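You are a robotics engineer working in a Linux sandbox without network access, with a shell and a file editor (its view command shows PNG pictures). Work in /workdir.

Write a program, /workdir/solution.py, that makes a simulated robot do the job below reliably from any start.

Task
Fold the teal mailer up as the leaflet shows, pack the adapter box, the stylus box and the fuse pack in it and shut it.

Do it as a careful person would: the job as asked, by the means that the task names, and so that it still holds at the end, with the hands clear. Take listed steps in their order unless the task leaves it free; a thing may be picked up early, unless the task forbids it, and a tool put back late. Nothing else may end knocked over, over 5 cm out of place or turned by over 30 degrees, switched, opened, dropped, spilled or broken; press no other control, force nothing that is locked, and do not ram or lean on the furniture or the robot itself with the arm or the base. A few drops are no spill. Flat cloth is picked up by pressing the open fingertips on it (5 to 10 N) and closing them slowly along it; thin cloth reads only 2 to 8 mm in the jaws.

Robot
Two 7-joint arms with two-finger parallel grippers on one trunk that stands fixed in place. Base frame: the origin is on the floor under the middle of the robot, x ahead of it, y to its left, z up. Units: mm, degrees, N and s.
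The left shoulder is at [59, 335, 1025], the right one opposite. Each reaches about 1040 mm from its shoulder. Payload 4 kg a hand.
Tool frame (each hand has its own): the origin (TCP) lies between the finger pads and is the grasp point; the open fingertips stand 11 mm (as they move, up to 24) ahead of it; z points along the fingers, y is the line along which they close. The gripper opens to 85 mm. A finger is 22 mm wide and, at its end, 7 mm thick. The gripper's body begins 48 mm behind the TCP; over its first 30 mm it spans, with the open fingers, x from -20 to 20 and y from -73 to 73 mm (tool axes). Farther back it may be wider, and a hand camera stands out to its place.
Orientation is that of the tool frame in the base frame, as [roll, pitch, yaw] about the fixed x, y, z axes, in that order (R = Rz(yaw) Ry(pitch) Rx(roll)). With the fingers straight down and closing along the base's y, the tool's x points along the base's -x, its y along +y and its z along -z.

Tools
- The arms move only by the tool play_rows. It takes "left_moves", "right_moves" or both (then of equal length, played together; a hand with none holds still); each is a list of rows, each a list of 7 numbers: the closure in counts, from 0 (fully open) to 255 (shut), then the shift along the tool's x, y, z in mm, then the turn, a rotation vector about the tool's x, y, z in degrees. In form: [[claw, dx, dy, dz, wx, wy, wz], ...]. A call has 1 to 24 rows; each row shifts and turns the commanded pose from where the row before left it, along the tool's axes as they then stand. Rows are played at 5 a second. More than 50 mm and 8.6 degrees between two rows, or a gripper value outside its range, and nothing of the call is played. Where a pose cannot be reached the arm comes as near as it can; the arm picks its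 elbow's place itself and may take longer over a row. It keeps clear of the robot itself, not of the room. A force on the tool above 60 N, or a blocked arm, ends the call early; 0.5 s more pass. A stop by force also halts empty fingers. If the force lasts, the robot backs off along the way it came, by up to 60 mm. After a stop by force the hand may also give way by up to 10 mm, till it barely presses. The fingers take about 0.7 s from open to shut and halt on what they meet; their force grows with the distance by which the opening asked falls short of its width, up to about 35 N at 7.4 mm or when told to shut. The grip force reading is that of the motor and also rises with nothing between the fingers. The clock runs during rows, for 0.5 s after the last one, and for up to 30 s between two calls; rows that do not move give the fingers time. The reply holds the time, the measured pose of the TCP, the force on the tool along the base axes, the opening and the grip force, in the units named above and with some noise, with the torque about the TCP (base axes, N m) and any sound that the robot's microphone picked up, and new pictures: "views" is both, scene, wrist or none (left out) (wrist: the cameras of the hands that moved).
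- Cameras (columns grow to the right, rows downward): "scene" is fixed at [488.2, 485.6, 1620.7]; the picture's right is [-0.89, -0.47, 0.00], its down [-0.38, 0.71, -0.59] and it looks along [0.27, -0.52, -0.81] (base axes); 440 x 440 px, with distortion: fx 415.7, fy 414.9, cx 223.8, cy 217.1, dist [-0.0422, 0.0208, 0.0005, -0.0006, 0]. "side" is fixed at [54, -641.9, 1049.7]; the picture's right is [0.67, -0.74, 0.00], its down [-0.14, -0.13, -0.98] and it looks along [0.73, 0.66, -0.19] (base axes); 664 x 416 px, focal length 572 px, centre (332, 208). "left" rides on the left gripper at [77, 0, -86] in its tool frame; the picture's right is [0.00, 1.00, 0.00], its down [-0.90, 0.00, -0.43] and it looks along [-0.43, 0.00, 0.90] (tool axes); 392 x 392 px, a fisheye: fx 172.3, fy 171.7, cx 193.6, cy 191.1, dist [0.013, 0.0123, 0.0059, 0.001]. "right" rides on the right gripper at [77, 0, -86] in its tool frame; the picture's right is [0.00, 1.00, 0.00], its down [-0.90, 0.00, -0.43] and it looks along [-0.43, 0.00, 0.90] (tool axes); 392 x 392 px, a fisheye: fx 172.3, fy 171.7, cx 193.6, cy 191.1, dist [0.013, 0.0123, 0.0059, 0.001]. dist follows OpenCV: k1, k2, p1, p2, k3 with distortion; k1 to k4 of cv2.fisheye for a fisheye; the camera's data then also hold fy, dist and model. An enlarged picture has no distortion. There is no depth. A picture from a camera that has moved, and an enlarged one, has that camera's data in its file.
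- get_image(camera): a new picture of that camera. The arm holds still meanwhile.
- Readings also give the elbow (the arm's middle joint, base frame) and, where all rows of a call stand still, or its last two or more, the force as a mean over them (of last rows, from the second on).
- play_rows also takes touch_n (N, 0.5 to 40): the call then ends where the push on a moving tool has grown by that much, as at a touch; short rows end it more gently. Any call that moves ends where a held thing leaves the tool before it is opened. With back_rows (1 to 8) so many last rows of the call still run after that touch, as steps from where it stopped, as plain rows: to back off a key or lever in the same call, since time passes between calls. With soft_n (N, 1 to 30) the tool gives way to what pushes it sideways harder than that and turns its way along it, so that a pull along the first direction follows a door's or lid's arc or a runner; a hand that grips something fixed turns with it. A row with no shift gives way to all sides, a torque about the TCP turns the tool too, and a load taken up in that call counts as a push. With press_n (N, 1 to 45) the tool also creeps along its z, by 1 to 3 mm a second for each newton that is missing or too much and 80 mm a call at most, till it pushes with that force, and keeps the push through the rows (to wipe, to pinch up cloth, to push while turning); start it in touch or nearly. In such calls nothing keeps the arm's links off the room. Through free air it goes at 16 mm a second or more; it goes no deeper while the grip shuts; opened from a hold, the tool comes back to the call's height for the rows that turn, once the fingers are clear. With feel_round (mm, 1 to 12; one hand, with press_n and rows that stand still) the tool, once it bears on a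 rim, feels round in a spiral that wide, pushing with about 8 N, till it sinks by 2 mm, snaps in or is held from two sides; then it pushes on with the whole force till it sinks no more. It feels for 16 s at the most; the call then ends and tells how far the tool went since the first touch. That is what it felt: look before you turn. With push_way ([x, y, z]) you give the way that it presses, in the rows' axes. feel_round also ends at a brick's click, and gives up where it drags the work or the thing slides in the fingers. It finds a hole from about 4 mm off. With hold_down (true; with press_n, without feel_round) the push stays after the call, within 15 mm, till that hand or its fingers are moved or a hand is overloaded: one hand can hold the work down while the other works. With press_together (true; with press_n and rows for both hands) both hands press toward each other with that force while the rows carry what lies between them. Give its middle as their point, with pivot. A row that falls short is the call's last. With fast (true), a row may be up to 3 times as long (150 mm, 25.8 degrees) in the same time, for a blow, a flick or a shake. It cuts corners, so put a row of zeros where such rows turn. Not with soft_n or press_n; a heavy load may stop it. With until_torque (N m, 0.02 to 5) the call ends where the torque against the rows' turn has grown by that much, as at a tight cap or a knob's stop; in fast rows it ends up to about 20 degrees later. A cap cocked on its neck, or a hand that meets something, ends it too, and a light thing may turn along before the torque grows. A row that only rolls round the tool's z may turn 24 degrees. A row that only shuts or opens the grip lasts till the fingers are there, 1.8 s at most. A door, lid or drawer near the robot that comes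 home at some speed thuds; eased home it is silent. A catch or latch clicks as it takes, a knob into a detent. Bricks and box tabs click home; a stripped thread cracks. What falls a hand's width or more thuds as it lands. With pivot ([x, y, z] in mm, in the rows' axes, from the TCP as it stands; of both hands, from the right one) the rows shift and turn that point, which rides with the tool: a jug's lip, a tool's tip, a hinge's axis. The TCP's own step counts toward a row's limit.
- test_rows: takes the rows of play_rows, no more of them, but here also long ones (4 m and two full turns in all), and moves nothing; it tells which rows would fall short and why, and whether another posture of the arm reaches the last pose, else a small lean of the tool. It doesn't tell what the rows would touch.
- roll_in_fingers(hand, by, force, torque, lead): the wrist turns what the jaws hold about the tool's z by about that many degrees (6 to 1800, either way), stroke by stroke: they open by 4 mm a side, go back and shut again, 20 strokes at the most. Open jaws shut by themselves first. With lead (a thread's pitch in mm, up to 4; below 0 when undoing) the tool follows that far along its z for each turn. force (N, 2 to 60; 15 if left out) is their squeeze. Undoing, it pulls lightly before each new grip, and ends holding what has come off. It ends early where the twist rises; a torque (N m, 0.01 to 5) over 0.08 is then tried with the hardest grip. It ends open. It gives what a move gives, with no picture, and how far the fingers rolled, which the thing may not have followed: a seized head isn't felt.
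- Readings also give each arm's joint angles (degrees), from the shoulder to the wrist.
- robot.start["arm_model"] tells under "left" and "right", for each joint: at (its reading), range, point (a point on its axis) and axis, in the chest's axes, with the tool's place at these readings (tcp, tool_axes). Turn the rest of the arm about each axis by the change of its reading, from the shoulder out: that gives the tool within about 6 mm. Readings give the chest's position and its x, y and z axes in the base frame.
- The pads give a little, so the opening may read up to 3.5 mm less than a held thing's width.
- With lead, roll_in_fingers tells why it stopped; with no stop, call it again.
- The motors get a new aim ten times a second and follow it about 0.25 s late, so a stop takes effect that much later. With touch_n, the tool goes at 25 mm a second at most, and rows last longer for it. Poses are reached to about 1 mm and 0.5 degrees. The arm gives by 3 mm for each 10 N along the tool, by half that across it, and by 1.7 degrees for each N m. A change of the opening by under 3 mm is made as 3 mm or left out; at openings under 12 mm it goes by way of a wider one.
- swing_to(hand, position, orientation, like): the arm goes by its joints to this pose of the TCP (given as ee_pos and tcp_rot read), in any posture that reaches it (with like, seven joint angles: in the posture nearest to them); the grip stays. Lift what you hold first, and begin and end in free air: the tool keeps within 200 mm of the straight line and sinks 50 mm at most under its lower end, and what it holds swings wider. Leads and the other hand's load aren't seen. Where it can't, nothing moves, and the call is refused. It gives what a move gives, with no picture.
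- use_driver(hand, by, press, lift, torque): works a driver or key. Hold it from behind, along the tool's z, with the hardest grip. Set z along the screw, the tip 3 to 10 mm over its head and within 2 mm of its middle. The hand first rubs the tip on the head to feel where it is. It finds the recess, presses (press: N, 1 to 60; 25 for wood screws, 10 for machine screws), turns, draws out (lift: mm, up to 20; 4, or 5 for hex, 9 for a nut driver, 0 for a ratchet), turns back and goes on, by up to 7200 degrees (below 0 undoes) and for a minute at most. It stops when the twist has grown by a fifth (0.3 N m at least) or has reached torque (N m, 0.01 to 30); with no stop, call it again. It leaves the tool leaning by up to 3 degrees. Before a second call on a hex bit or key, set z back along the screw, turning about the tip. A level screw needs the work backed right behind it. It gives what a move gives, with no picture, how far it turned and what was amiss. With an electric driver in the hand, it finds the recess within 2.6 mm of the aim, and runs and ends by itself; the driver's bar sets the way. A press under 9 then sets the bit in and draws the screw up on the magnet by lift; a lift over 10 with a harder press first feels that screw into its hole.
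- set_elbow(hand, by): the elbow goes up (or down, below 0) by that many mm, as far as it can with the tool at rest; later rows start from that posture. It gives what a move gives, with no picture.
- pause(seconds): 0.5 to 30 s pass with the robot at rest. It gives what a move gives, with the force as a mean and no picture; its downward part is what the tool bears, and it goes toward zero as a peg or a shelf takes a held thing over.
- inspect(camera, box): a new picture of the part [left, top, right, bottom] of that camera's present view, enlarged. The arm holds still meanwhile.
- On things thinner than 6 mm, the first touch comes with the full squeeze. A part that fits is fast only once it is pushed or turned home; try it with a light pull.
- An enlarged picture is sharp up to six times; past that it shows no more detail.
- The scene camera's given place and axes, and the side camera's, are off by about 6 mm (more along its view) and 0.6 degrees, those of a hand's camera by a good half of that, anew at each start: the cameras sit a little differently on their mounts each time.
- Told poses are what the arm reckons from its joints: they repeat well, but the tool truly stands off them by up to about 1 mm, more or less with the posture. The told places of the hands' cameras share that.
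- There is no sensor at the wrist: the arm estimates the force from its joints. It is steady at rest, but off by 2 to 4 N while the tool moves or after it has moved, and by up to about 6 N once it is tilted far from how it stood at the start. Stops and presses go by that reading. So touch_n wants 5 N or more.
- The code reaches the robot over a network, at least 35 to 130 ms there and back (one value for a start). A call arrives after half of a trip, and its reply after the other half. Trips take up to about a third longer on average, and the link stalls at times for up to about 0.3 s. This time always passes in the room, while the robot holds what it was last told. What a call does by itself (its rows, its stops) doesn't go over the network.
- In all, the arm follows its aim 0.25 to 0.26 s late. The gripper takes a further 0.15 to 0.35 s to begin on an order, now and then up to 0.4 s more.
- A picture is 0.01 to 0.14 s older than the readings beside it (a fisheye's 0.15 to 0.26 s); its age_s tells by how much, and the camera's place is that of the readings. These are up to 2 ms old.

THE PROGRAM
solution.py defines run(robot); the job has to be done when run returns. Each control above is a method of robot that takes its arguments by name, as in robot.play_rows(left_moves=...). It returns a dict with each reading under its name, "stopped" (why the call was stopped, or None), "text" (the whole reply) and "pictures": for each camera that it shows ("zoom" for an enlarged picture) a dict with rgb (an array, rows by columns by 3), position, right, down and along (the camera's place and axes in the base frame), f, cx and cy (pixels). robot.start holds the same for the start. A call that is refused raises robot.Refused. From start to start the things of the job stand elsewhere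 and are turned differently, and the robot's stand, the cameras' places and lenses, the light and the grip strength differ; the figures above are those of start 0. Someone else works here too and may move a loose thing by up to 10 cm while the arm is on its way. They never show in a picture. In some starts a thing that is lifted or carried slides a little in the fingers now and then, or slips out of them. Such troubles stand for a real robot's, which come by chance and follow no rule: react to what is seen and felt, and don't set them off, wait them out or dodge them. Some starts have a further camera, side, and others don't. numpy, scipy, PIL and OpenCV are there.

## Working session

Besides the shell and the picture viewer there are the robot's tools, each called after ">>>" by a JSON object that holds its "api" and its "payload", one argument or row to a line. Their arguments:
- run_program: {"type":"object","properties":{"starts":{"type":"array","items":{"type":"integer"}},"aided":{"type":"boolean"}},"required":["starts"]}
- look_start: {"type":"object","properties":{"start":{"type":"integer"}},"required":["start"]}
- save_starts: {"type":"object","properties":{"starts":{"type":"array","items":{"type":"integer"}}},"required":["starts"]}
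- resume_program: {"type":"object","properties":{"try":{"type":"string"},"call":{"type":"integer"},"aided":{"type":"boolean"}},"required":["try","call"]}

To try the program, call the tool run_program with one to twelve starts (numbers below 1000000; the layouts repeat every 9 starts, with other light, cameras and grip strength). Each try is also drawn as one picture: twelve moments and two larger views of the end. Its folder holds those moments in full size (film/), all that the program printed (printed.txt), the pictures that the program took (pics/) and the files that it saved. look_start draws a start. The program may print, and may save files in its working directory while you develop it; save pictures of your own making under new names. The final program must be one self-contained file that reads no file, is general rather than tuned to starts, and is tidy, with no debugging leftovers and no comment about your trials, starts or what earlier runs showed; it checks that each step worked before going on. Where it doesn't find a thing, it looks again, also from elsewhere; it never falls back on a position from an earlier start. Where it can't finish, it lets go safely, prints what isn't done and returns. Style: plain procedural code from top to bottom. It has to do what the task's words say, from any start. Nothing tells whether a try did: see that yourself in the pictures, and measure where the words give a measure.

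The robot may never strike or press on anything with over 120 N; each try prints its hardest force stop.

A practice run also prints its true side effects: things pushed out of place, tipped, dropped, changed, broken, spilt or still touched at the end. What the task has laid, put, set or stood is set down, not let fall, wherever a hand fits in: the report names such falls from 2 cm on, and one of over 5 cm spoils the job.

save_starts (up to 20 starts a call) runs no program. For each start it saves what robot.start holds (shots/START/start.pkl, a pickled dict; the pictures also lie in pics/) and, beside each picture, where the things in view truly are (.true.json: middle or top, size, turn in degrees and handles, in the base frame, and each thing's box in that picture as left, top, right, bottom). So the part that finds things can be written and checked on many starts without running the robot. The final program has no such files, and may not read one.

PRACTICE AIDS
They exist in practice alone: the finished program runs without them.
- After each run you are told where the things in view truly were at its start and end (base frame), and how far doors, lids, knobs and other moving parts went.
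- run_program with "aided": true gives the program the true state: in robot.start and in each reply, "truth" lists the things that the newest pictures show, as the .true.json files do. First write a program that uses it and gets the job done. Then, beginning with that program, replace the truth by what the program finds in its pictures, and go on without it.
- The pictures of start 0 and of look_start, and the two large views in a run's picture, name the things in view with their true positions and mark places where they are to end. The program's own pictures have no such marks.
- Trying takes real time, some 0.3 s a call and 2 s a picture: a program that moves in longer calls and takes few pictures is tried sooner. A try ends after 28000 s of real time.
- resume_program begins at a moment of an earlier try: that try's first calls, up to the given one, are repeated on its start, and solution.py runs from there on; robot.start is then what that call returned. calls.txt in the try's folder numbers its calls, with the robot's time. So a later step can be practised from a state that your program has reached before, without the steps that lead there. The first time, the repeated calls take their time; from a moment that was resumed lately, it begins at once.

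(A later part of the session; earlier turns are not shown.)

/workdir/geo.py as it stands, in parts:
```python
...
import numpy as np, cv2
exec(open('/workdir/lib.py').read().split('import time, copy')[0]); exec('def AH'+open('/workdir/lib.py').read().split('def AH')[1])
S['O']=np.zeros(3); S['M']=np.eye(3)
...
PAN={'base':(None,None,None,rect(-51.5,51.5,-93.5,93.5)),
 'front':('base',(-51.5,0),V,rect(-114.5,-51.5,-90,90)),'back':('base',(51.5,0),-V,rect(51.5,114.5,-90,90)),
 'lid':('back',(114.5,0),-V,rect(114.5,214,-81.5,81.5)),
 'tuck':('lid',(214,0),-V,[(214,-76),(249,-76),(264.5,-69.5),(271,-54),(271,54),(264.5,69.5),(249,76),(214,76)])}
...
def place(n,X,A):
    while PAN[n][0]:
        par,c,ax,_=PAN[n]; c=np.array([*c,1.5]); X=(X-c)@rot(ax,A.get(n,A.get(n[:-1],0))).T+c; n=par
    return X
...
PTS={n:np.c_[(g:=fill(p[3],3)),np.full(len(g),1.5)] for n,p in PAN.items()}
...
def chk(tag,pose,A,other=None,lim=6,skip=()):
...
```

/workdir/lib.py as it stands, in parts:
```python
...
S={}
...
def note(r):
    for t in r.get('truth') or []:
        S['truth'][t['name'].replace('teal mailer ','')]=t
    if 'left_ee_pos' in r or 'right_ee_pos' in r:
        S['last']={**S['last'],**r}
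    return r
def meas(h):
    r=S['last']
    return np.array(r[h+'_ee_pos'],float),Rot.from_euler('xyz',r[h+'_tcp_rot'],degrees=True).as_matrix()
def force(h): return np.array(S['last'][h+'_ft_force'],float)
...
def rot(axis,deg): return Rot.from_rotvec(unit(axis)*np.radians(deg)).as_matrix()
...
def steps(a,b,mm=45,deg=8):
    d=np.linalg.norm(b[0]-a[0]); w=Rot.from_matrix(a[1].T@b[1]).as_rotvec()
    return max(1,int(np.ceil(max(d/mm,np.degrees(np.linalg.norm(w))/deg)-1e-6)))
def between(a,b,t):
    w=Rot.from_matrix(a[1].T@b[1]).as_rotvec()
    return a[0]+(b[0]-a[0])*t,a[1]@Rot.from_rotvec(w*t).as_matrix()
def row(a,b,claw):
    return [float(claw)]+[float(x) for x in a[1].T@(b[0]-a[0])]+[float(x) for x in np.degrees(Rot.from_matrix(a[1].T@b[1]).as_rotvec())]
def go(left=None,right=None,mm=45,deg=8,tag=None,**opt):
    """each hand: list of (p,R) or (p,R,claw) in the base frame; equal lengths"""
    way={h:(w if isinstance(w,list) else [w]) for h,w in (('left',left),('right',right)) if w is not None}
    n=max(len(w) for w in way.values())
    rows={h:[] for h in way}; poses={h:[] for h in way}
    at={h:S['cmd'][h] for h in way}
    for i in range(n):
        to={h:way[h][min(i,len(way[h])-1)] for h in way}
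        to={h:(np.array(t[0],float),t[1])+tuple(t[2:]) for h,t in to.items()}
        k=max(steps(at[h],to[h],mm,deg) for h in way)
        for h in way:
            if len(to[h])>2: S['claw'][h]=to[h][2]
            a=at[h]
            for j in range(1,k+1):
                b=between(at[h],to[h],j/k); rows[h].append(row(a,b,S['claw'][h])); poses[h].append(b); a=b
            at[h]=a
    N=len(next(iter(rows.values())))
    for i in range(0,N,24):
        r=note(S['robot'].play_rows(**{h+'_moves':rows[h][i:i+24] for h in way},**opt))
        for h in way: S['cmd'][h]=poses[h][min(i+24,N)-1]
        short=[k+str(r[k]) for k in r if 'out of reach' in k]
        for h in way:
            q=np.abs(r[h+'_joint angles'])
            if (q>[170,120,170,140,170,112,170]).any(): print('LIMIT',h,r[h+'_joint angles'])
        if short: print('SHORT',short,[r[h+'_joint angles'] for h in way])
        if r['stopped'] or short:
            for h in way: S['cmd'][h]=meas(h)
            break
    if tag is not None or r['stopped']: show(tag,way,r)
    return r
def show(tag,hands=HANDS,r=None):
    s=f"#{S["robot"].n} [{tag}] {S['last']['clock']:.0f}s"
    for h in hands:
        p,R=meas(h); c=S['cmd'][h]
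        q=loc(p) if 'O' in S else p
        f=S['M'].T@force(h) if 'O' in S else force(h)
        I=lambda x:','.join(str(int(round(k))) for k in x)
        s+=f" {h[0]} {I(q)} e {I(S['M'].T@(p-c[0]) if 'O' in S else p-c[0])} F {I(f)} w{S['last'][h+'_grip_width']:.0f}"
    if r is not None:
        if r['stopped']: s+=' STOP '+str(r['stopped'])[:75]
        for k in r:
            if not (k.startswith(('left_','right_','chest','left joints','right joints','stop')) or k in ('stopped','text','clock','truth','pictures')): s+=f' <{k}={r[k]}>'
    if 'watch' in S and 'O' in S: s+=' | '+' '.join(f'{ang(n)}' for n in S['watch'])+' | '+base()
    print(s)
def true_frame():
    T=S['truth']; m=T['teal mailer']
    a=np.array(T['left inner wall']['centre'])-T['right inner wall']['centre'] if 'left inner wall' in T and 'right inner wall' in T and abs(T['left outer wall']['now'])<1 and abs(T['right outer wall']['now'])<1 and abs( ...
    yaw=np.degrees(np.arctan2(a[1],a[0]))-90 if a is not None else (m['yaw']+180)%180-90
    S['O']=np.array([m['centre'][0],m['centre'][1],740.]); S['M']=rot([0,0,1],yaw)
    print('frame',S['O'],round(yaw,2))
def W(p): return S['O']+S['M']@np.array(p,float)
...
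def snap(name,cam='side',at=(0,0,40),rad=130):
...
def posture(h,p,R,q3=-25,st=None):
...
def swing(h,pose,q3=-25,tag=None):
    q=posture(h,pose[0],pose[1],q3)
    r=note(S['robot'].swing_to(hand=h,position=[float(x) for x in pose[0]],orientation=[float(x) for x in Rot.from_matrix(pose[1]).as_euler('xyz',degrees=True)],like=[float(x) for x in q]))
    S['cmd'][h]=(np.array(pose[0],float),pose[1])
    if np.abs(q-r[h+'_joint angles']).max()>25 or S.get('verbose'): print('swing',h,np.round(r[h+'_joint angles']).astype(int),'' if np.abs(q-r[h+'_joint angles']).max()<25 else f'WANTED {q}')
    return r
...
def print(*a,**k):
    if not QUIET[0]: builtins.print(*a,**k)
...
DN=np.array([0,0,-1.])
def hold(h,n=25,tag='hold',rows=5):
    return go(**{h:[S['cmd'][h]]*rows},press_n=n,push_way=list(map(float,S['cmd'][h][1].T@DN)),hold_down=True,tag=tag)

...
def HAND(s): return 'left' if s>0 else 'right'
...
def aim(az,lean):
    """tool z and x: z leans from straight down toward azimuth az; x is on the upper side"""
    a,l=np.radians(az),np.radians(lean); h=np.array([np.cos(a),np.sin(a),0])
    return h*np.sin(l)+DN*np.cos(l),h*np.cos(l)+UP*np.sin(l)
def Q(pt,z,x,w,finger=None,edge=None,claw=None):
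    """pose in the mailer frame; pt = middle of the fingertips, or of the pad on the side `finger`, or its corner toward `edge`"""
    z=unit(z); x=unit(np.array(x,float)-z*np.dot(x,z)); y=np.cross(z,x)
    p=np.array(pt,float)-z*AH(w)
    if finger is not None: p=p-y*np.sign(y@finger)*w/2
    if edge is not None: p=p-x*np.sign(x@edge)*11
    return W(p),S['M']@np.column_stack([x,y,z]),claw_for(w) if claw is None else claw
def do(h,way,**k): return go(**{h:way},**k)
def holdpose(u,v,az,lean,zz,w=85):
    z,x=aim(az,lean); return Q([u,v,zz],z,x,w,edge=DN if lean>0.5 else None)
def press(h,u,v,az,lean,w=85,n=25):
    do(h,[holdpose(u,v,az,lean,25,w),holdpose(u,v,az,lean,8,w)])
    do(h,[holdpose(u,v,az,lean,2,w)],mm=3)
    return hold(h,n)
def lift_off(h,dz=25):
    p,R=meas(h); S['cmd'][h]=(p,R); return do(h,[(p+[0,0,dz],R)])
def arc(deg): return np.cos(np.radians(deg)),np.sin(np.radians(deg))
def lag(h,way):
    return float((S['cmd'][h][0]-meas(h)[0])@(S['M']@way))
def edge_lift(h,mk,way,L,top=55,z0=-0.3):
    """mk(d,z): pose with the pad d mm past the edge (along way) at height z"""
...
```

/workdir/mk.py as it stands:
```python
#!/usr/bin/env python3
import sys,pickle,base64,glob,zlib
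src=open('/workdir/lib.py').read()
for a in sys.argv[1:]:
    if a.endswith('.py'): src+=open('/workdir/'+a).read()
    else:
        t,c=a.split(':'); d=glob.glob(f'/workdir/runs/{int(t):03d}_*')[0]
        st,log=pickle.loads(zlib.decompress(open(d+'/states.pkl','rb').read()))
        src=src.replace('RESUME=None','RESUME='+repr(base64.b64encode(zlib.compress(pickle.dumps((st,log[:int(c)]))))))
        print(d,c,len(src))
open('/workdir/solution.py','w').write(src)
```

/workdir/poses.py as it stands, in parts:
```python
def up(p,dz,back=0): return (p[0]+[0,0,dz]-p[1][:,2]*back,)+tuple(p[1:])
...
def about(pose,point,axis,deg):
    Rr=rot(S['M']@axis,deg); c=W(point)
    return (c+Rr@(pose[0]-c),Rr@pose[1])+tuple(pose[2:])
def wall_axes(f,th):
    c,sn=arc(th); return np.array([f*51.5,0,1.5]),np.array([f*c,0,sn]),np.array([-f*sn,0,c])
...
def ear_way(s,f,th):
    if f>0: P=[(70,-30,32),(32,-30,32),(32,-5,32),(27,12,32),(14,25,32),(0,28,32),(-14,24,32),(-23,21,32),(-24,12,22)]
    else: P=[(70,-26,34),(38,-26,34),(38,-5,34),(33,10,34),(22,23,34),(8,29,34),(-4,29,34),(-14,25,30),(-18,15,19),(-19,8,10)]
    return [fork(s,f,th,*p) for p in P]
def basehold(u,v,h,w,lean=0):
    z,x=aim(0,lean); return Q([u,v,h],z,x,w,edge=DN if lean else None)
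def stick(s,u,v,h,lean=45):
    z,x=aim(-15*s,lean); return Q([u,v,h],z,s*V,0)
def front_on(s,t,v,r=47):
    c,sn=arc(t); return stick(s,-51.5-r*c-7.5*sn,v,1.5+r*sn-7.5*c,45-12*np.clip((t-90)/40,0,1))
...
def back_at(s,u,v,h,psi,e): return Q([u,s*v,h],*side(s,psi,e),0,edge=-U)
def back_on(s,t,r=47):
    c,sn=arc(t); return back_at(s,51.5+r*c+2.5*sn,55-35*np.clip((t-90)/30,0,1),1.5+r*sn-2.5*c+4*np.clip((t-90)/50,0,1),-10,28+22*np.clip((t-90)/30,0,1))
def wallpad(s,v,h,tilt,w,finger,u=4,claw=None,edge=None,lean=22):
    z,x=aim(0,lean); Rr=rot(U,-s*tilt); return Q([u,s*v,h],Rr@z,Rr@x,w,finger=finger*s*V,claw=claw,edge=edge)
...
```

View /workdir/v/leaf.png

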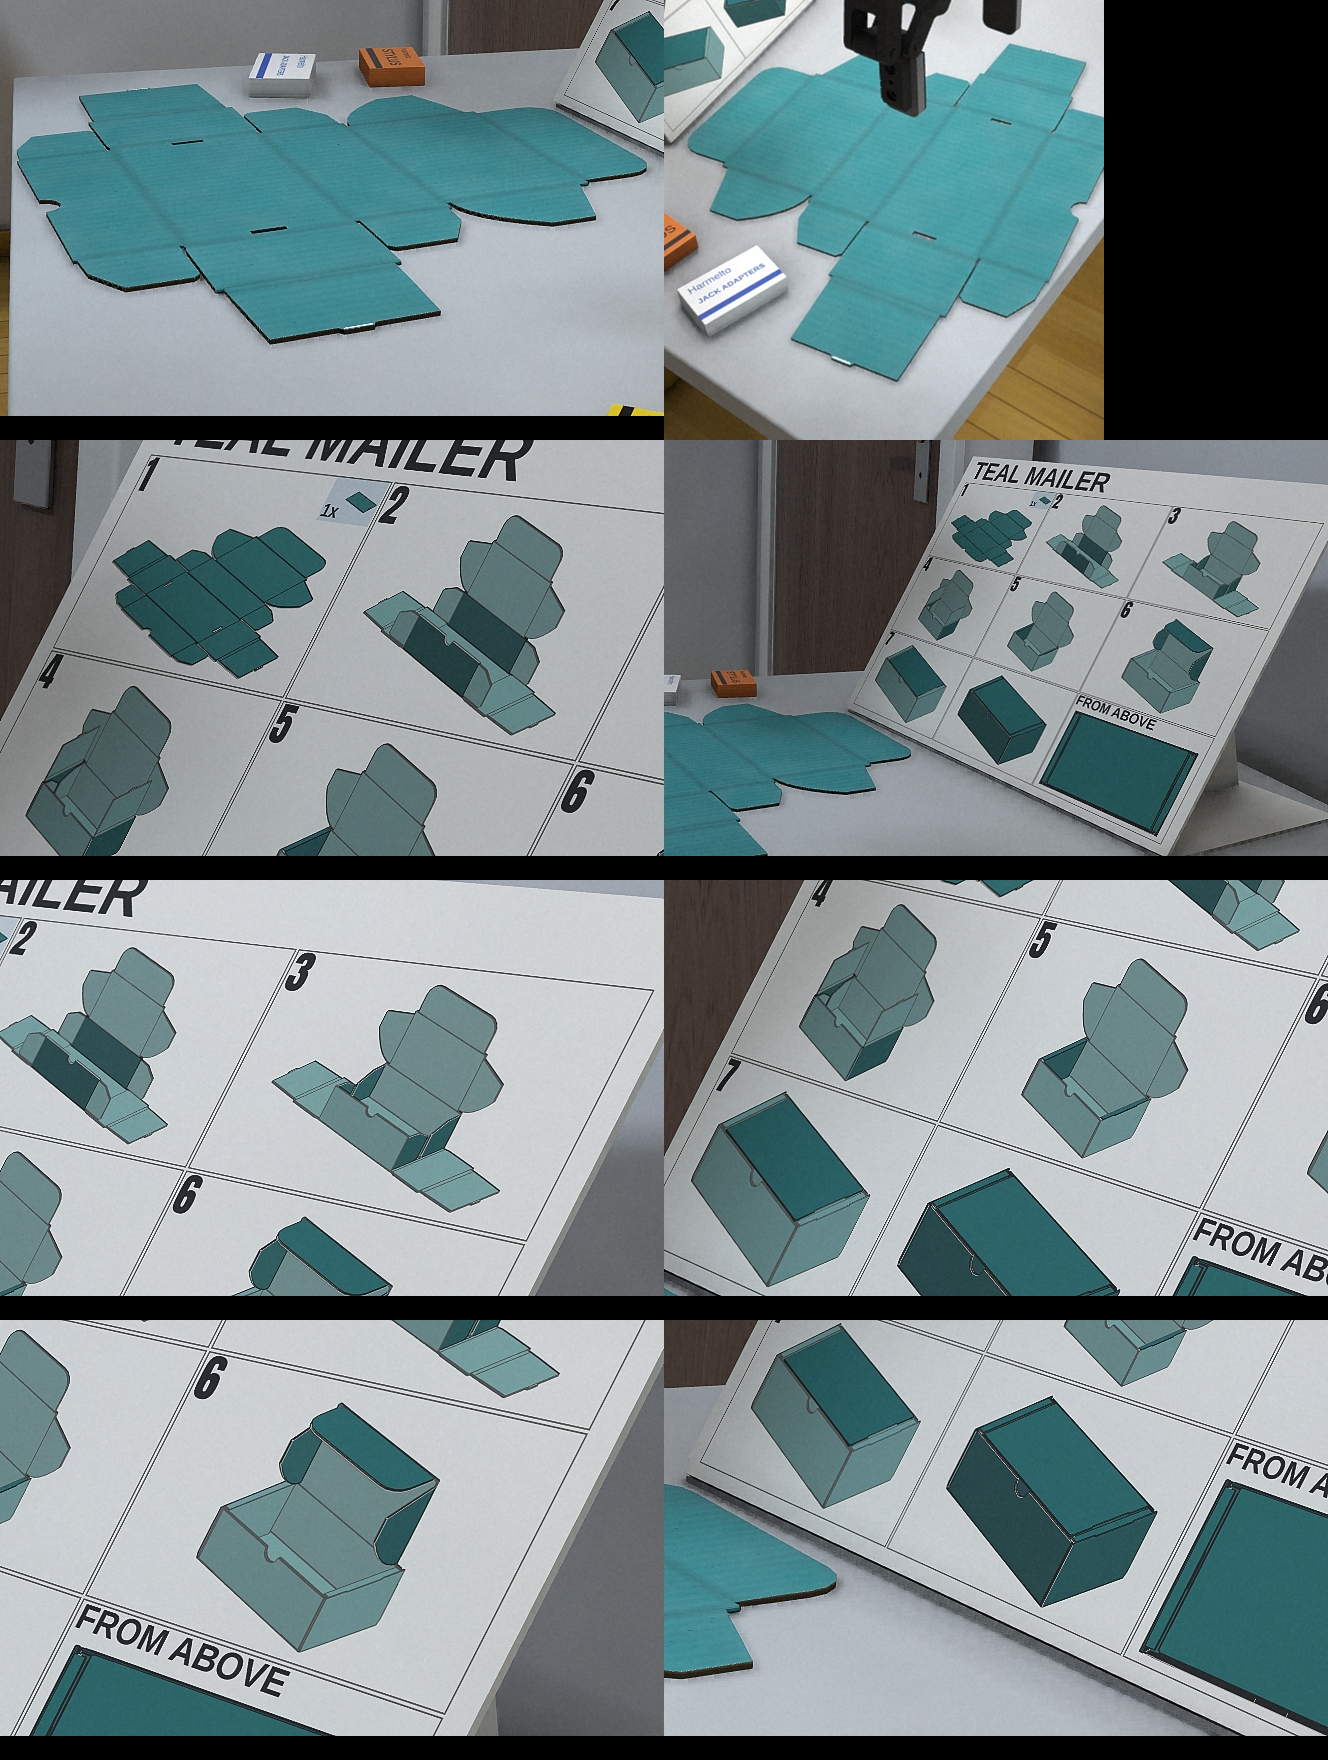

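```bash
cd /workdir
cat runs/043_start4/printed.txt | cut -c1-200 | sed -n 1,70p
cat > t6.py <<'E'
exec(open('geo.py').read()); exec(open('poses.py').read())
s=-1
from scipy.spatial import cKDTree
for wing in (25,0):
  for b in (130,136,142,148):
    A={'front':86,'back':b,'wingR':wing,'fear':-12}
    X={n:place(n,PTS[n],A) for n in PAN}
    o=[]
    for n in ('wingR','wingL','lid','tuck','bearR'):
        for m in ('front','fearR','fearL'):
            d=cKDTree(X[n]).query(X[m])[0].min()-3
            if d<12: o.append(f'{n}-{m} {d:.0f}')
    print(wing,b,o)
A={'front':86,'back':142,'wingR':0,'fear':-12}
for t in (147,156,163,168): chk(t,back_on(s,t),A)
E
python3 t6.py
```

```text
#17 [165] 40s r -23,-47,50 e -3,2,9 F -8,-1,13 w0 | 144.0 -18.0 | 5,-2,1 y1 t0
LIMIT right [-14.0, 45.9, -69.0, 141.1, -57.4, -63.3, -48.4]
#19 [rel] 51s r -95,-194,147 e 2,1,0 F 1,1,-1 w0 | 86.3 -12.8 | 5,-2,1 y1 t0
#20 [None] 52s l 28,20,30 e 0,0,0 F -2,0,1 w80 STOP stopped in row 2 (left hand): the held thing left the tool; the commanded pose is now the measured one <stopped in row 2 (left hand)=the held thing 
#25 [hold] 64s l 167,39,18 e 1,0,0 F -12,5,34 w86 | 0.1 0.1 -0.0 | 5,-2,2 y1 t0
#28 [in] 69s r 183,-93,15 e 3,-8,-1 F -1,-9,2 w86 | 0.0 0.1 -0.0 | 1,0,2 y1 t0
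#29 [lift] 71s r 183,-71,59 e 2,-2,1 F 1,-2,0 w85 | 53.4 0.1 -0.0 | 1,0,2 y1 t0
#31 [under] 74s r 180,-125,40 e 2,-1,0 F 1,0,1 w50 | 22.5 0.1 -0.0 | 1,0,2 y1 t0
#32 [55] 76s r 180,-90,54 e 2,0,0 F 1,-2,1 w51 | 54.2 0.1 -0.0 | 2,0,2 y1 t0
#33 [pinch] 78s r 179,-111,43 e 1,0,0 F -1,-3,1 w3 | 55.2 0.1 -0.0 | 2,0,2 y1 t0
#38 [hold] 85s l -1,146,18 e -1,-3,-2 F -5,0,45 w83 | 54.4 0.0 0.0 | 0,-1,2 y1 t0
#39 [roll] 90s r 10,-113,128 e 1,-2,3 F 6,-3,2 w3 | 54.6 5.7 0.0 | -3,-2,2 y0 t0
#40 [back] 91s r 100,-114,124 e 1,-2,1 F 4,-3,3 w3 | 54.3 5.4 44.8 | -3,-1,3 y0 t1
#41 [off] 94s r 54,-144,143 e 2,1,1 F 3,0,0 w35 | 28.2 5.4 44.8 | -2,-1,2 y0 t0
#42 [under] 98s r 177,-90,54 e 2,-1,0 F 3,-1,2 w0 | 37.7 1.7 0.1 36.6 86.1 | 0,0,2 y0 t0
#43 [80] 100s r 77,-75,57 e 2,-1,1 F 3,-2,3 w0 | 79.0 3.2 0.1 35.0 86.1 | 0,0,5 y0 t2
#44 [138] 103s r 35,-33,60 e 3,0,2 F 4,-1,3 w0 | 129.0 1.2 0.1 28.4 86.1 | 0,0,2 y0 t0
#45 [168] 104s r 28,-33,51 e 8,1,14 F 5,-3,19 w0 | 141.8 1.2 -7.3 28.4 86.1 | 0,0,1 y0 t0
#47 [rel] 114s r 110,-239,131 e 1,0,0 F 0,1,2 w0 | 85.1 -0.0 -10.3 22.8 80.9 | 0,0,2 y0 t0
#48 [None] 115s l -3,149,47 e 0,0,0 F 1,-1,2 w73 STOP stopped in row 2 (left hand): the held thing left the tool; the commanded pose is now the measured one <stopped in row 2 (left hand)=the held thin
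#52 [hold] 124s l 10,20,15 e 3,0,-5 F -9,4,36 w88 | 84.8 -0.0 -10.3 22.8 80.9 | 0,-1,1 y0 t0
#53 [at] 128s r 94,-148,40 e 1,-1,1 F 1,1,2 w32 | -10.3 84.8 | 0,0,1 y0 t0
#54 [full] 131s r 47,-93,40 e 1,-2,0 F 2,0,2 w23 | 152.4 80.4 | 0,0,1 y0 t0
#55 [rest] 135s r 18,-226,119 e 1,0,0 F 2,1,2 w32 | 78.2 78.8 | 1,0,1 y0 t0
#57 [at] 142s r -97,-140,40 e 1,0,1 F 1,0,1 w34 | -10.4 81.8 | 1,0,1 y0 t0
#58 [full] 146s r -52,-84,44 e 0,0,0 F 0,0,1 w8 | 170.4 85.6 | 1,0,1 y0 t0
#59 [rest] 149s r -47,-197,154 e 1,0,0 F 0,0,1 w34 | 89.4 86.5 | 2,0,1 y1 t0
#60 [None] 150s l -6,22,64 e 0,0,0 F -2,0,0 w75 STOP stopped in row 3 (left hand): the held thing left the tool; the commanded pose is now the measured one <stopped in row 3 (left hand)=the held thing
#65 [hold] 161s r 8,-13,19 e 3,2,-3 F -7,-7,36 w75 | 89.4 86.5 | 1,0,1 y1 t0
#66 [at] 164s l 93,147,40 e 0,0,1 F 1,0,1 w32 | -3.7 79.7 | 0,0,1 y1 t0
#67 [full] 168s l 46,91,40 e 0,1,1 F 1,0,1 w23 | 154.7 84.5 | 0,0,1 y1 t0
#68 [rest] 172s l 18,226,119 e 1,-1,0 F -1,-2,2 w32 | 79.8 83.6 | 0,0,1 y1 t0
#70 [at] 178s l -98,141,40 e 0,0,0 F -2,0,2 w35 | -12.7 86.4 | 0,0,1 y0 t0
#71 [full] 182s l -51,84,44 e 0,0,0 F 1,-1,1 w10 STOP stopped in row 17 (left hand): the held thing left the tool; the commanded pose is now the measured one <stopped in row 17 (left hand)=the held th
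#72 [rest] 185s l -48,197,153 e 0,0,0 F -2,-1,3 w34 | 86.9 83.4 | 1,1,1 y0 t0
#73 [None] 186s r -7,-15,58 e 0,0,0 F 1,0,-1 w66 STOP stopped in row 3 (right hand): the held thing left the tool; the commanded pose is now the measured one <stopped in row 3 (right hand)=the held th
#78 [hold] 196s l 3,41,29 e 0,-1,0 F -13,6,41 w0 | 86.8 83.4 | -1,0,1 y0 t0
#82 [in] 202s r -27,-182,12 e 0,-6,1 F -1,-8,2 w86 | 0.1 -0.0 0.0 83.4 83.3 84.2 78.1 | 1,0,1 y0 t0
#83 [lift] 206s r -27,-156,65 e 0,-3,1 F 0,-4,2 w85 | -0.0 18.5 36.2 83.4 83.3 84.2 78.1 | 1,0,1 y0 t0
#84 [under] 209s r 1,-242,27 e 0,0,0 F 0,0,1 w0 STOP stopped in row 9 (left hand): the force on the tool passed its limit at 60 N (the readings are from after the stop); the commanded pose is now the 
#85 [up] 212s r 1,-127,95 e 0,-1,0 F 3,-1,1 w20 <stops so far=1, the hardest at 60 N> | 34.9 21.9 42.2 83.3 80.3 84.2 77.8 | 7,43,1 y-1 t0
#86 [88] 213s r 2,-110,94 e 1,-1,1 F 1,-2,1 w20 <stops so far=1, the hardest at 60 N> | 37.7 24.7 54.1 83.3 80.3 84.2 77.8 | 8,47,1 y-1 t0
#87 [64] 215s r 2,-100,84 e 0,-1,0 F 1,-2,2 w20 <stops so far=1, the hardest at 60 N> | 33.8 24.3 77.8 83.3 80.2 84.2 77.7 | 8,50,1 y-1 t0
#88 [56] 216s r 1,-98,78 e 0,-1,1 F 2,-1,1 w20 <stops so far=1, the hardest at 60 N> | 26.9 22.7 90.1 83.3 80.2 84.2 77.7 | 9,54,1 y-1 t0
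  angles wipe {'back wall': 80, 'front wall': 83, 'left back ear': 79, 'left front ear': 86, 'left wall top': 1, 'lid': -1, 'right back ear': 78, 'right front ear': 84, 'right inner wall': 90, 'right 
#90 [20] 218s r 1,-88,47 e 0,-1,1 F 2,0,2 w20 <stops so far=1, the hardest at 60 N> | 3.1 20.9 137.5 83.3 80.2 84.2 77.7 | 9,54,1 y-1 t0
#91 [15] 220s r 1,-88,42 e 0,0,1 F 2,1,2 w10 <stops so far=1, the hardest at 60 N> | -0.0 17.4 142.9 83.3 80.2 84.2 77.7 | 9,54,1 y-1 t0
#92 [shut] 221s r 1,-88,42 e 0,0,1 F 3,0,2 w0 <stops so far=1, the hardest at 60 N> | -0.0 15.7 139.3 83.3 80.2 84.2 77.7 | 9,54,1 y-1 t0
  angles shut {'back wall': 80, 'front wall': 83, 'left back ear': 79, 'left front ear': 86, 'left wall top': 1, 'lid': -1, 'right back ear': 78, 'right front ear': 84, 'right inner wall': 139, 'right
#95 [open] 225s r 0,-89,43 e -1,0,0 F 3,-1,2 w28 <stops so far=1, the hardest at 60 N> | 0.5 17.7 145.2 83.3 80.1 84.2 77.7 | 9,54,1 y-1 t0
#96 [out] 226s r -30,-88,105 e -1,0,0 F 1,1,-1 w28 <stops so far=1, the hardest at 60 N> | 9.3 10.0 83.0 83.3 80.1 84.2 77.8 | 9,54,1 y-1 t0
  angles end {'back wall': 80, 'front wall': 83, 'left back ear': 79, 'left front ear': 86, 'left wall top': 1, 'lid': -1, 'right back ear': 78, 'right front ear': 84, 'right inner wall': 83, 'right l
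calls 97 real 243
25 130 []
25 136 []
25 142 ['wingR-front 9', 'wingR-fearR 6']
25 148 ['wingR-front -2', 'wingR-fearR -2', 'wingL-front 1', 'wingL-fearL 4', 'lid-front 1', 'lid-fearR 8', 'lid-fearL 8']
0 130 []
0 136 []
0 142 []
0 148 ['wingR-front 1', 'wingR-fearR 4', 'wingL-front 1', 'wingL-fearL 4', 'lid-front 1', 'lid-fearR 8', 'lid-fearL 8']
147 back:pad+ -1
156 back:pad+ -5; lid:fing- 5
163 back:pad- -5; lid:fing- 4
168 back:pad+ -5; lid:fing- 3; bearR:olink+ 5
```

```bash
cd /workdir; ls shots/4 shots/4/pics; python3 - <<'E'
import json,glob
d=json.load(open(glob.glob('shots/4/pics/*scene.true.json')[0]))
L=d if isinstance(d,list) else d.get('things',d)
for t in L:
    if isinstance(t,dict) and ('mailer' not in t['name'] or t['name'] in('teal mailer','teal mailer tuck','teal mailer lid')): print(t)
print([t['name'] for t in L])
for k in range(9):
    seen={}
    for f in glob.glob(f'shots/{k}/pics/*.true.json'):
        for t in json.load(open(f)): seen[t['name']]=t
    print(k,[(n[:6],[round(x) for x in t['centre'][:2]],round(t['yaw']),t['size']) for n,t in sorted(seen.items()) if 'mailer' not in n and 'centre' in t and n[:4] in('adap','styl','fuse')])
E
```

```text
shots/4:
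pics
start.pkl

shots/4/pics:
000_left.json
000_left.png
000_left.true.json
000_right.json
000_right.png
000_right.true.json
000_scene.json
000_scene.png
000_scene.true.json
000_side.json
000_side.png
000_side.true.json
{'name': 'teal mailer', 'centre': [612.0, 42.0, 741.0], 'size': [186.0, 103.0, 3.0], 'yaw': -80.0, 'tilt': 0, 'foot_top_z': [740.0, 743.0], 'box': [171, 233, 264, 311]}
{'name': 'adapter box', 'centre': [686.0, 264.0, 748.0], 'size': [72.0, 46.0, 16.0], 'yaw': -105.0, 'tilt': 0, 'foot_top_z': [740.0, 756.0], 'box': [76, 303, 132, 349]}
{'name': 'stylus box', 'centre': [774.0, 272.0, 748.0], 'size': [60.0, 44.0, 16.0], 'yaw': -94.0, 'tilt': 0, 'foot_top_z': [740.0, 756.0], 'box': [39, 286, 87, 325]}
{'name': 'fuse pack', 'centre': [736.0, -339.0, 748.0], 'size': [56.0, 40.0, 16.0], 'yaw': -124.0, 'tilt': 0, 'foot_top_z': [740.0, 756.0], 'box': [251, 157, 277, 173]}
['teal mailer', 'adapter box', 'teal mailer inside', 'stylus box', 'fuse pack', 'teal mailer right front ear', 'teal mailer right wall top', 'teal mailer left inner wall', 'teal mailer right outer wall', 'teal mailer left front ear', 'teal mailer right inner wall', 'teal mailer left wall top', 'teal mailer left outer wall', 'teal mailer front wall', 'teal mailer right back ear', 'teal mailer left back ear']Traceback (most recent call last):
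  File "<stdin>", line 10, in <module>
TypeError: string indices must be integers, not 'str'
```

```bash
cd /workdir; python3 - <<'E'
import json,glob
def things(f):
    d=json.load(open(f)); return d if isinstance(d,list) else d.get('things')
for t in things('shots/4/pics/000_scene.true.json'):
    if t['name'] in('teal mailer inside','teal mailer front wall'): print(t)
for k in range(9):
    seen={}
    for f in glob.glob(f'shots/{k}/pics/*.true.json'):
        for t in things(f): seen[t['name']]=t
    print(k,[(n[:4],[round(x) for x in t['centre'][:2]],round(t['yaw'])) for n,t in sorted(seen.items()) if n[:4] in('adap','styl','fuse')],[n for n in seen if n[:4] not in('adap','styl','fuse','teal')])
E
```

```text
{'name': 'teal mailer inside', 'top': [616.0, 43.0, 743.0], 'size': [142.0, 76.0], 'yaw': -80.0}
{'name': 'teal mailer front wall', 'centre': [530.0, 28.0, 741.0], 'moves': 'turns', 'axis': [-0.17, 0.99, 0.0], 'pivot': [561.0, 34.0, 741.0], 'now': 0.0, 'shut_open': [90.0, 0.0], 'box': [227, 247, 294, 322]}
0 [('adap', [742, 316], -94), ('fuse', [822, -365], -115), ('styl', [842, 252], -107)] []
1 [('adap', [706, 310], -87), ('fuse', [708, -250], -112), ('styl', [863, 270], -74)] []
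2 [('adap', [689, 249], -95), ('fuse', [781, -315], -134), ('styl', [758, 260], -81)] []
3 [('adap', [707, 247], -89), ('fuse', [864, -249], -78), ('styl', [813, 240], -95)] []
4 [('adap', [686, 264], -105), ('fuse', [736, -339], -124), ('styl', [774, 272], -94)] []
5 [('adap', [716, 197], -96), ('fuse', [849, -390], -77), ('styl', [803, 189], -121)] []
6 [('adap', [566, 211], -101), ('fuse', [823, -343], -138), ('styl', [668, 165], -78)] []
7 [('adap', [669, 254], -105), ('fuse', [748, -343], -63), ('styl', [751, 260], -95)] []
8 [('adap', [748, 164], -97), ('fuse', [761, -296], -92), ('styl', [700, 262], -64)] []
```

```bash
cd /workdir
python3 - <<'E'
s=open('/workdir/lib.py').read()
old=s[s.index("    N=len(next(iter(rows.values())))"):s.index("    if tag is not None or r['stopped']: show")]
new='''    N=len(next(iter(rows.values()))); i=0
    while i<N:
        r=note(S['robot'].play_rows(**{h+'_moves':rows[h][i:i+24] for h in way},**opt))
        for h in way: S['cmd'][h]=poses[h][min(i+24,N)-1]
        short=[k+str(r[k]) for k in r if 'out of reach' in k]
        for h in way:
            q=np.abs(r[h+'_joint angles'])
            if (q>[170,120,170,140,170,112,170]).any(): print('LIMIT',h,r[h+'_joint angles'])
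        if short: print('SHORT',short,[r[h+'_joint angles'] for h in way])
        if r['stopped'] or short:
            for h in way: S['cmd'][h]=meas(h)
            if not short and 'held thing left' in r['stopped'] and not S.get('carry'):
                i+=int(r['stopped'].split('row ')[1].split()[0])-1
                for h in way:
                    k=max(steps(meas(h),poses[h][i],48,8.4) for h in way); a=meas(h)
                    mid=[between(a,poses[h][i],j/k) for j in range(k+1)]
                    rows[h][i:i+1]=[row(x,y,rows[h][i][0]) for x,y in zip(mid,mid[1:])]; poses[h][i:i+1]=mid[1:]
                N=len(next(iter(rows.values()))); continue
            break
        i+=24
'''
s=s.replace(old,new)
s=s.replace("""s+=' STOP '+str(r['stopped'])[:75]""","""s+=' STOP '+str(r['stopped'])[11:80]""")
open('/workdir/lib.py','w').write(s)
E
cat > st5.py <<'E'
def dwell(t): note(S['robot'].pause(seconds=t))
def refit():
    m=S['truth']['teal mailer']
    S['O']=np.array([m['centre'][0],m['centre'][1],740.]); S['M']=rot([0,0,1],(m['yaw']+180)%180-90)
def travel(h,pose,z=110,**k):
    p,R=S['cmd'][h][:2]; z=740+z
    way=[(np.r_[p[:2],z],R)] if p[2]<z-5 else []
    return do(h,way+[(np.r_[pose[0][:2],max(z,pose[0][2])],)+tuple(pose[1:]),pose],**k)
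def square(edge):
    S['watch']=[]
    yc=W([55,0,0])[1]; goal=edge+90.5+48.4+7; start={}
    def tip(s,x,h):
        z,xx=aim(-90*s,8); R=np.column_stack([xx,np.cross(z,xx),z]); return np.array([x,yc+s*start[s][1],740+h+1.5])-z*24.3,R,255
    for s in (1,-1):
        c=W([48.4,s*178,0]); start[s]=(max(c[0]+14+10*abs(S['M'][0,1]),goal+6),max(s*(c[1]-yc),176))
        swing(HAND(s),tip(s,start[s][0],130))
    both=lambda f,**k:go(left=[f(1)],right=[f(-1)],**k)
    both(lambda s:tip(s,start[s][0],10),mm=25); both(lambda s:tip(s,start[s][0],0.3),mm=3)
    far=max(start[s][0] for s in start)
    xs=np.linspace(far,goal,int((far-goal)/7)+2)[1:]
    go(left=[tip(1,min(x,start[1][0]),0.3) for x in xs],right=[tip(-1,min(x,start[-1][0]),0.3) for x in xs],tag='pushed')
    go(**{HAND(s):[tip(s,goal+4,5),tip(s,goal+4,110)] for s in (1,-1)}); refit()
def wingpad(s,v,h,tilt=3,w=85,claw=None):
    z,x=aim(0,15); Rr=rot(U,-tilt*s)
    return Q([173,s*v,h],Rr@z,Rr@x,w,finger=s*V,edge=DN,claw=claw)
def wing_lift(s):
    a,b=HAND(s),HAND(-s); S['watch']=[a+' lid wing','lid','back wall']
    travel(a,wingpad(s,165,110),130)
    travel(b,holdpose(165,-40*s,55*s,40,60),130)
    press(b,165,-40*s,55*s,40,n=35)
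    refit()
    edge_lift(a,lambda d,h:wingpad(s,135-d,h),-s*V,53.5,top=54)
    def on(t,r,off=0,**k):
        c,sn=arc(t); return wingpad(s,81.5+r*c+(1.5+off)*sn,1.5+r*sn-(1.5+off)*c,**k)
    do(a,[wingpad(s,146,40,35,50),wingpad(s,144,7,35,50),wingpad(s,132,7,35,50)],tag='under')
    do(a,[on(33,42,tilt=35,w=50),on(45,33,tilt=35,w=50),on(55,25,tilt=35,w=50)],mm=6)
    do(a,[on(55,25,tilt=35,w=30)]*2+[on(55,25,tilt=35,w=12)]*2+[on(55,25,tilt=35,w=3,claw=255)]*4,tag='pinch')
    lift_off(b,30); refit()
def lid_raise(s):
    a,b=HAND(s),HAND(-s)
    do(b,[holdpose(130,-170*s,70*s,42,90,74),holdpose(0,-170*s,90*s,45,90,74),holdpose(0,-146*s,90*s,45,50,74)])
    press(b,0,-146*s,90*s,45,74,n=45)
    p0=S['cmd'][a]
    do(a,[about(p0,[51.5,0,1.5],-V,t) for t in list(np.arange(6,91,6))+list(np.arange(82,43,-8))],tag='roll')
    p,R=S['cmd'][a]
    do(a,[(p,R,150)]*3+[(p-R[:,2]*60,R,150)],tag='off')
def back_push(s):
    a=HAND(s); S['watch']=['back wall','lid',a+' back ear',a+' lid wing','front wall']; refit()
    at=lambda *p:back_at(s,*p)
    do(a,[at(150,200,110,20,27),at(172,170,46,20,27),at(172,65,42,20,27)],tag='under')
    do(a,[at(115,62,42,8,26),at(80,55,43,-5,26),at(60,55,44,-10,28)],mm=10)
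    do(a,[back_on(s,t) for t in list(range(90,139,6))+[147,156,163,168]],tag='168')
    dwell(6)
    do(a,[back_on(s,t) for t in range(158,87,-10)]+[at(80,55,44,-10,28),at(95,170,70,-10,28),at(95,220,120,-10,28)],tag='rel')
def front_wall(s,v):
    a=HAND(s); S['watch']=['front wall',a+' front ear','back wall']; refit()
    do(a,[stick(s,-60,200*s,130),stick(s,-150,100*s,70),stick(s,-150,v,30),stick(s,-145,v,-14),stick(s,-106,v,-26)],tag='under')
    do(a,[stick(s,-106,v,8)],mm=8,tag='up')
    do(a,[front_on(s,t,v) for t in range(26,51,8)],tag='50')
    do(a,[front_on(s,t,v) for t in range(58,91,8)],tag='90')
    do(a,[front_on(s,t,v) for t in list(range(98,139,8))+[147,155,160,165]],tag='165')
    dwell(6)
    do(a,[front_on(s,t,v) for t in range(158,79,-11)]+[stick(s,-110,v+20*s,80),stick(s,-110,190*s,130)],tag='rel')
def base_hold(h,u,v,w,lean=0,n=40,far=True):
    if far: travel(h,basehold(u-12,v,100,w,lean),110)
    do(h,[basehold(u,v,30,w,lean),basehold(u,v,9,w,lean)])
    do(h,[basehold(u,v,2,w,lean)],mm=3); hold(h,n); refit()
def fork(s,f,th,a,b,w):
    psi,el,e=(18,23,28+np.clip((a-10)/5,0,12)) if f>0 else (0,58,22)
    o,E,N=wall_axes(f,th); c,sn=arc(psi); ce,se=arc(el)
    z=(-s*V*c-N*sn)*ce-E*se
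    return Q(o+s*V*(90+a)+N*b+E*e,z,E if f>0 else s*V,w,finger=N)
def ear(s,f):
    a=HAND(s); wall='back wall' if f>0 else 'front wall'; n=a+(' back ear' if f>0 else ' front ear'); S['watch']=[n,wall]
    way=ear_way(s,f,85)
    do(a,[up(way[0],60,40)]+way[:2])
    do(a,way[2:]+way[-1:]*2,mm=10,tag='full')
    do(a,way[7:4:-1]+[up(way[5],10,60),(up(way[5],50,70)[0]+S['M']@V*s*50,way[5][1])],mm=20,tag='rest')
def leave(h,s):
    p,R=meas(h); S['cmd'][h]=(p,R); do(h,[(p+S['M']@[-20,0,110],R),(p+S['M']@[-30,190*s,130],R)])
def side_wall(s):
    a=HAND(s); S['watch']=[a+' outer wall',a+' wall top',a+' inner wall','front wall','back wall',a+' front ear',a+' back ear']
    mk=lambda d,h,w=85:wallpad(s,224-d,h,3,w,1,u=-27,lean=0)
    travel(a,mk(-10,60),110)
    do(a,[mk(-9,20),mk(-7,6)]); do(a,[mk(-6,-1.5)]*2,mm=3); d=6
    do(a,[mk(d,-1.5)],mm=3,tag='in'); c=lag(a,-s*V)
    L=64
    at=lambda t,k=1,up=0:mk(d-(1-k)*c+L-L*arc(t)[0]-1.5*arc(t)[1],-1.5+L*arc(t)[1]+up)
    do(a,[at(t) for t in (3,6,10,14,19,25)]+[at(32,.9),at(40,.75),at(48,.6),at(56,.45),at(64,.4)]+[at(64,.4)]*8,tag='lift')
    P=lambda *L:[wallpad(s,v,h,tilt,w,-1,u=u,lean=lean,edge=DN if lean else None) for v,h,tilt,w,u,lean in L]
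    do(a,[at(64,-2,4),at(64,-6,4)]+P((245,60,20,30,0,0),(245,30,35,0,0,0),(243,7,35,0,0,0),(212,7,35,0,0,0)),tag='under')
    refit()
    on=lambda t,r,*k:(93.5+r*arc(t)[0],1.5+r*arc(t)[1])+k
    do(a,P(on(8,116,35,0,0,0),on(15,114,35,0,0,4),on(25,112,35,0,0,8),on(35,110,35,0,0,12),on(50,108,32,20,0,16),on(65,108,28,40,0,22),on(80,106,25,58,0,28),on(95,103,25,58,2,32)),mm=15,tag='up')
    slow=lambda L:[p for p in L for k in range(2)]
    do(a,slow(P((68,94,25,56,4,35),(58,82,25,50,6,35),(56,70,25,45,8,35))),mm=10,tag='flat')
    do(a,slow(P((59,57,21,40,10,35),(65,46,15,32,12,35))),mm=8,tag='down')
    do(a,slow(P((72,37,8,24,14,35),(77,31,4,19,16,35))),mm=5,tag='31')
    do(a,slow(P((81,26,2,15,18,35),(85,20,0,11,20,35))),mm=4,tag='20')
    p,R=S['cmd'][a]
    do(a,[(p,R,255)]*3,tag='shut')
    r=do(a,[(p+[0,0,-24],R)],mm=4,tag='push')
    for k in range(5,9):
        if r.get('heard') or force(a)[2]>46: break
        r=do(a,[(p+[0,0,-6*k],R)],mm=3,tag='push')
def let_go(a):
    p,R=meas(a)
    do(a,[(p,R)])
    do(a,[(p,R,170)]*3)
    do(a,[(p-R[:,2]*70,R)],tag='out')
def rimpose(v,h,w=54):
    z,x=aim(0,10); return Q([-52,v,h],z,-x,w)
def rim_hold(s,n=20):
    h=HAND(s); swing(h,rimpose(45*s,130))
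    do(h,[rimpose(45*s,85),rimpose(45*s,71)]); do(h,[rimpose(45*s,65)],mm=3); hold(h,n); refit()
def wingstick(s,u,v,h=122,el=20):
    ce,se=arc(el); return Q([u,s*v,h],[0,-s*ce,-se],UP,0)
def wing_back(s):
    a=HAND(s); S['watch']=[a+' lid wing','lid','back wall']
    do(a,[wingstick(s,10,200,150),wingstick(s,15,112)])
    do(a,[wingstick(s,66,112)]*6,mm=8,tag='back')
    do(a,[wingstick(s,25,112),wingstick(s,10,200,150)],tag='off')
def fold(s):
    a,b=HAND(s),HAND(-s)
    true_frame(); square(479)
    wing_lift(s); lid_raise(s); back_push(s); front_wall(s,-45*s)
    lift_off(b,60); refit(); base_hold(b,4,-20*s,75,28)
    ear(s,1); ear(s,-1)
    leave(b,-s); base_hold(a,4,15*s,65,28)
    ear(-s,1); ear(-s,-1)
    lift_off(a,20); base_hold(a,4,42*s,0,26,far=False)
    side_wall(-s); let_go(b)
    leave(b,-s); leave(a,s); refit()
    rim_hold(-s); wing_back(s); side_wall(s); let_go(a)
def main(robot):
    fold(-1)
    snap('end',cam='side',at=(0,0,70),rad=140)
E
cat > t6.py <<'E'
exec(open('geo.py').read()); exec(open('poses.py').read()); exec(open('st5.py').read())
s=-1
A={'front':88,'back':88,'fear':88,'bear':88,'outerL':90,'topL':90,'innerL':90,'wingR':23}
H=rimpose(45,64.5); chk('rim',H,A)
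for p in ((10,200,150),(15,112)): chk(p,wingstick(s,*p),A,H)
A['wingR']=-22; chk('66',wingstick(s,66,112),A,H)
A['wingR']=0
for v,h,tilt,w,u,lean in ((68,94,25,56,4,35),(58,82,25,50,6,35),(56,70,25,45,8,35),(59,57,21,40,10,35),(65,46,15,32,12,35),(72,37,8,24,14,35),(77,31,4,19,16,35),(85,20,0,11,20,35),(85,5,0,11,23,35)):
    chk((v,h),wallpad(s,v,h,tilt,w,-1,u=u,lean=lean,edge=DN),A,H,skip=('outerR','topR','innerR'))
import pickle
st=pickle.load(open('shots/4/start.pkl','rb'))
S['O']=np.array([576,42,740.])
for yy in (66,-121):
  S['O'][1]=yy
  for h,p in (('left',rimpose(45,65)),('right',rimpose(-45,65)),('right',wingstick(-1,66,112)),('left',wingstick(1,66,112)),('right',stick(-1,-106,45,-26)),('right',stick(-1,-150,45,30))): print(h,np.round(posture(h,p[0],p[1],st=st)))
E
python3 t6.py
```

```text
rim front:pad+ -2
(10, 200, 150) 
(15, 112) wingR:fing+ 5
66 wingR:pad+ -5
(68, 94) HAND:olink- 39
(58, 82) HAND:olink- 29
(56, 70) bearR:pad+ 6; HAND:olink- 26
(59, 57) bearR:pad+ 3; HAND:olink- 23
(65, 46) bearR:pad+ 3; HAND:olink- 20
(72, 37) bearR:pad+ 3; HAND:olink- 16
(77, 31) bearR:pad+ 3; HAND:olink- 17
(85, 20) bearR:pad+ 3; HAND:olink- 26
(85, 5) base:pad- 2; bearR:pad+ 3; fearR:joint+ 4; HAND:module 29
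left [ 12.  39. -24. 101.  33.  39. 124.]
right [ 27.  47. -25.  84.  34.  49. 115.]
right [-16.  67. -25.  75. -55.  63. 131.]
left [-27.  69. -25.  69. -46.  74. 129.]
right [ 47.  61. -25. 110. 118.  55. 108.]
right [ 53.  51. -24. 114. 109.  54. 110.]
left [ 32.  51. -25.  75.  33.  54. 114.]
right [  6.  37. -24. 105.  33.  35. 129.]
right [-32.  70. -25.  64. -42.  80. 127.]
left [-10.  67. -25.  75. -59.  59. 131.]
right [ 27.  62. -25. 138. -35. -71. -89.]
right [ 36.  51. -25. 145. 136.  67.  86.]
```

```bash
cd /workdir; sed -i 's/def rimpose(v,h,w=54)/def rimpose(v,h,w=40)/; s/rimpose(45\*s,130)/rimpose(55*s,130)/; s/do(h,\[rimpose(45\*s,85),rimpose(45\*s,71)\]); do(h,\[rimpose(45\*s,65)\]/do(h,[rimpose(55*s,85),rimpose(55*s,71)]); do(h,[rimpose(55*s,65)]/' st5.py; grep -n "rimpose" st5.py; ./mk.py poses.py st5.py; python3 -c "import ast;ast.parse(open('solution.py').read())"
```

```text
111:def rimpose(v,h,w=40):
114:    h=HAND(s); swing(h,rimpose(55*s,130))
115:    do(h,[rimpose(55*s,85),rimpose(55*s,71)]); do(h,[rimpose(55*s,65)],mm=3); hold(h,n); refit()
```

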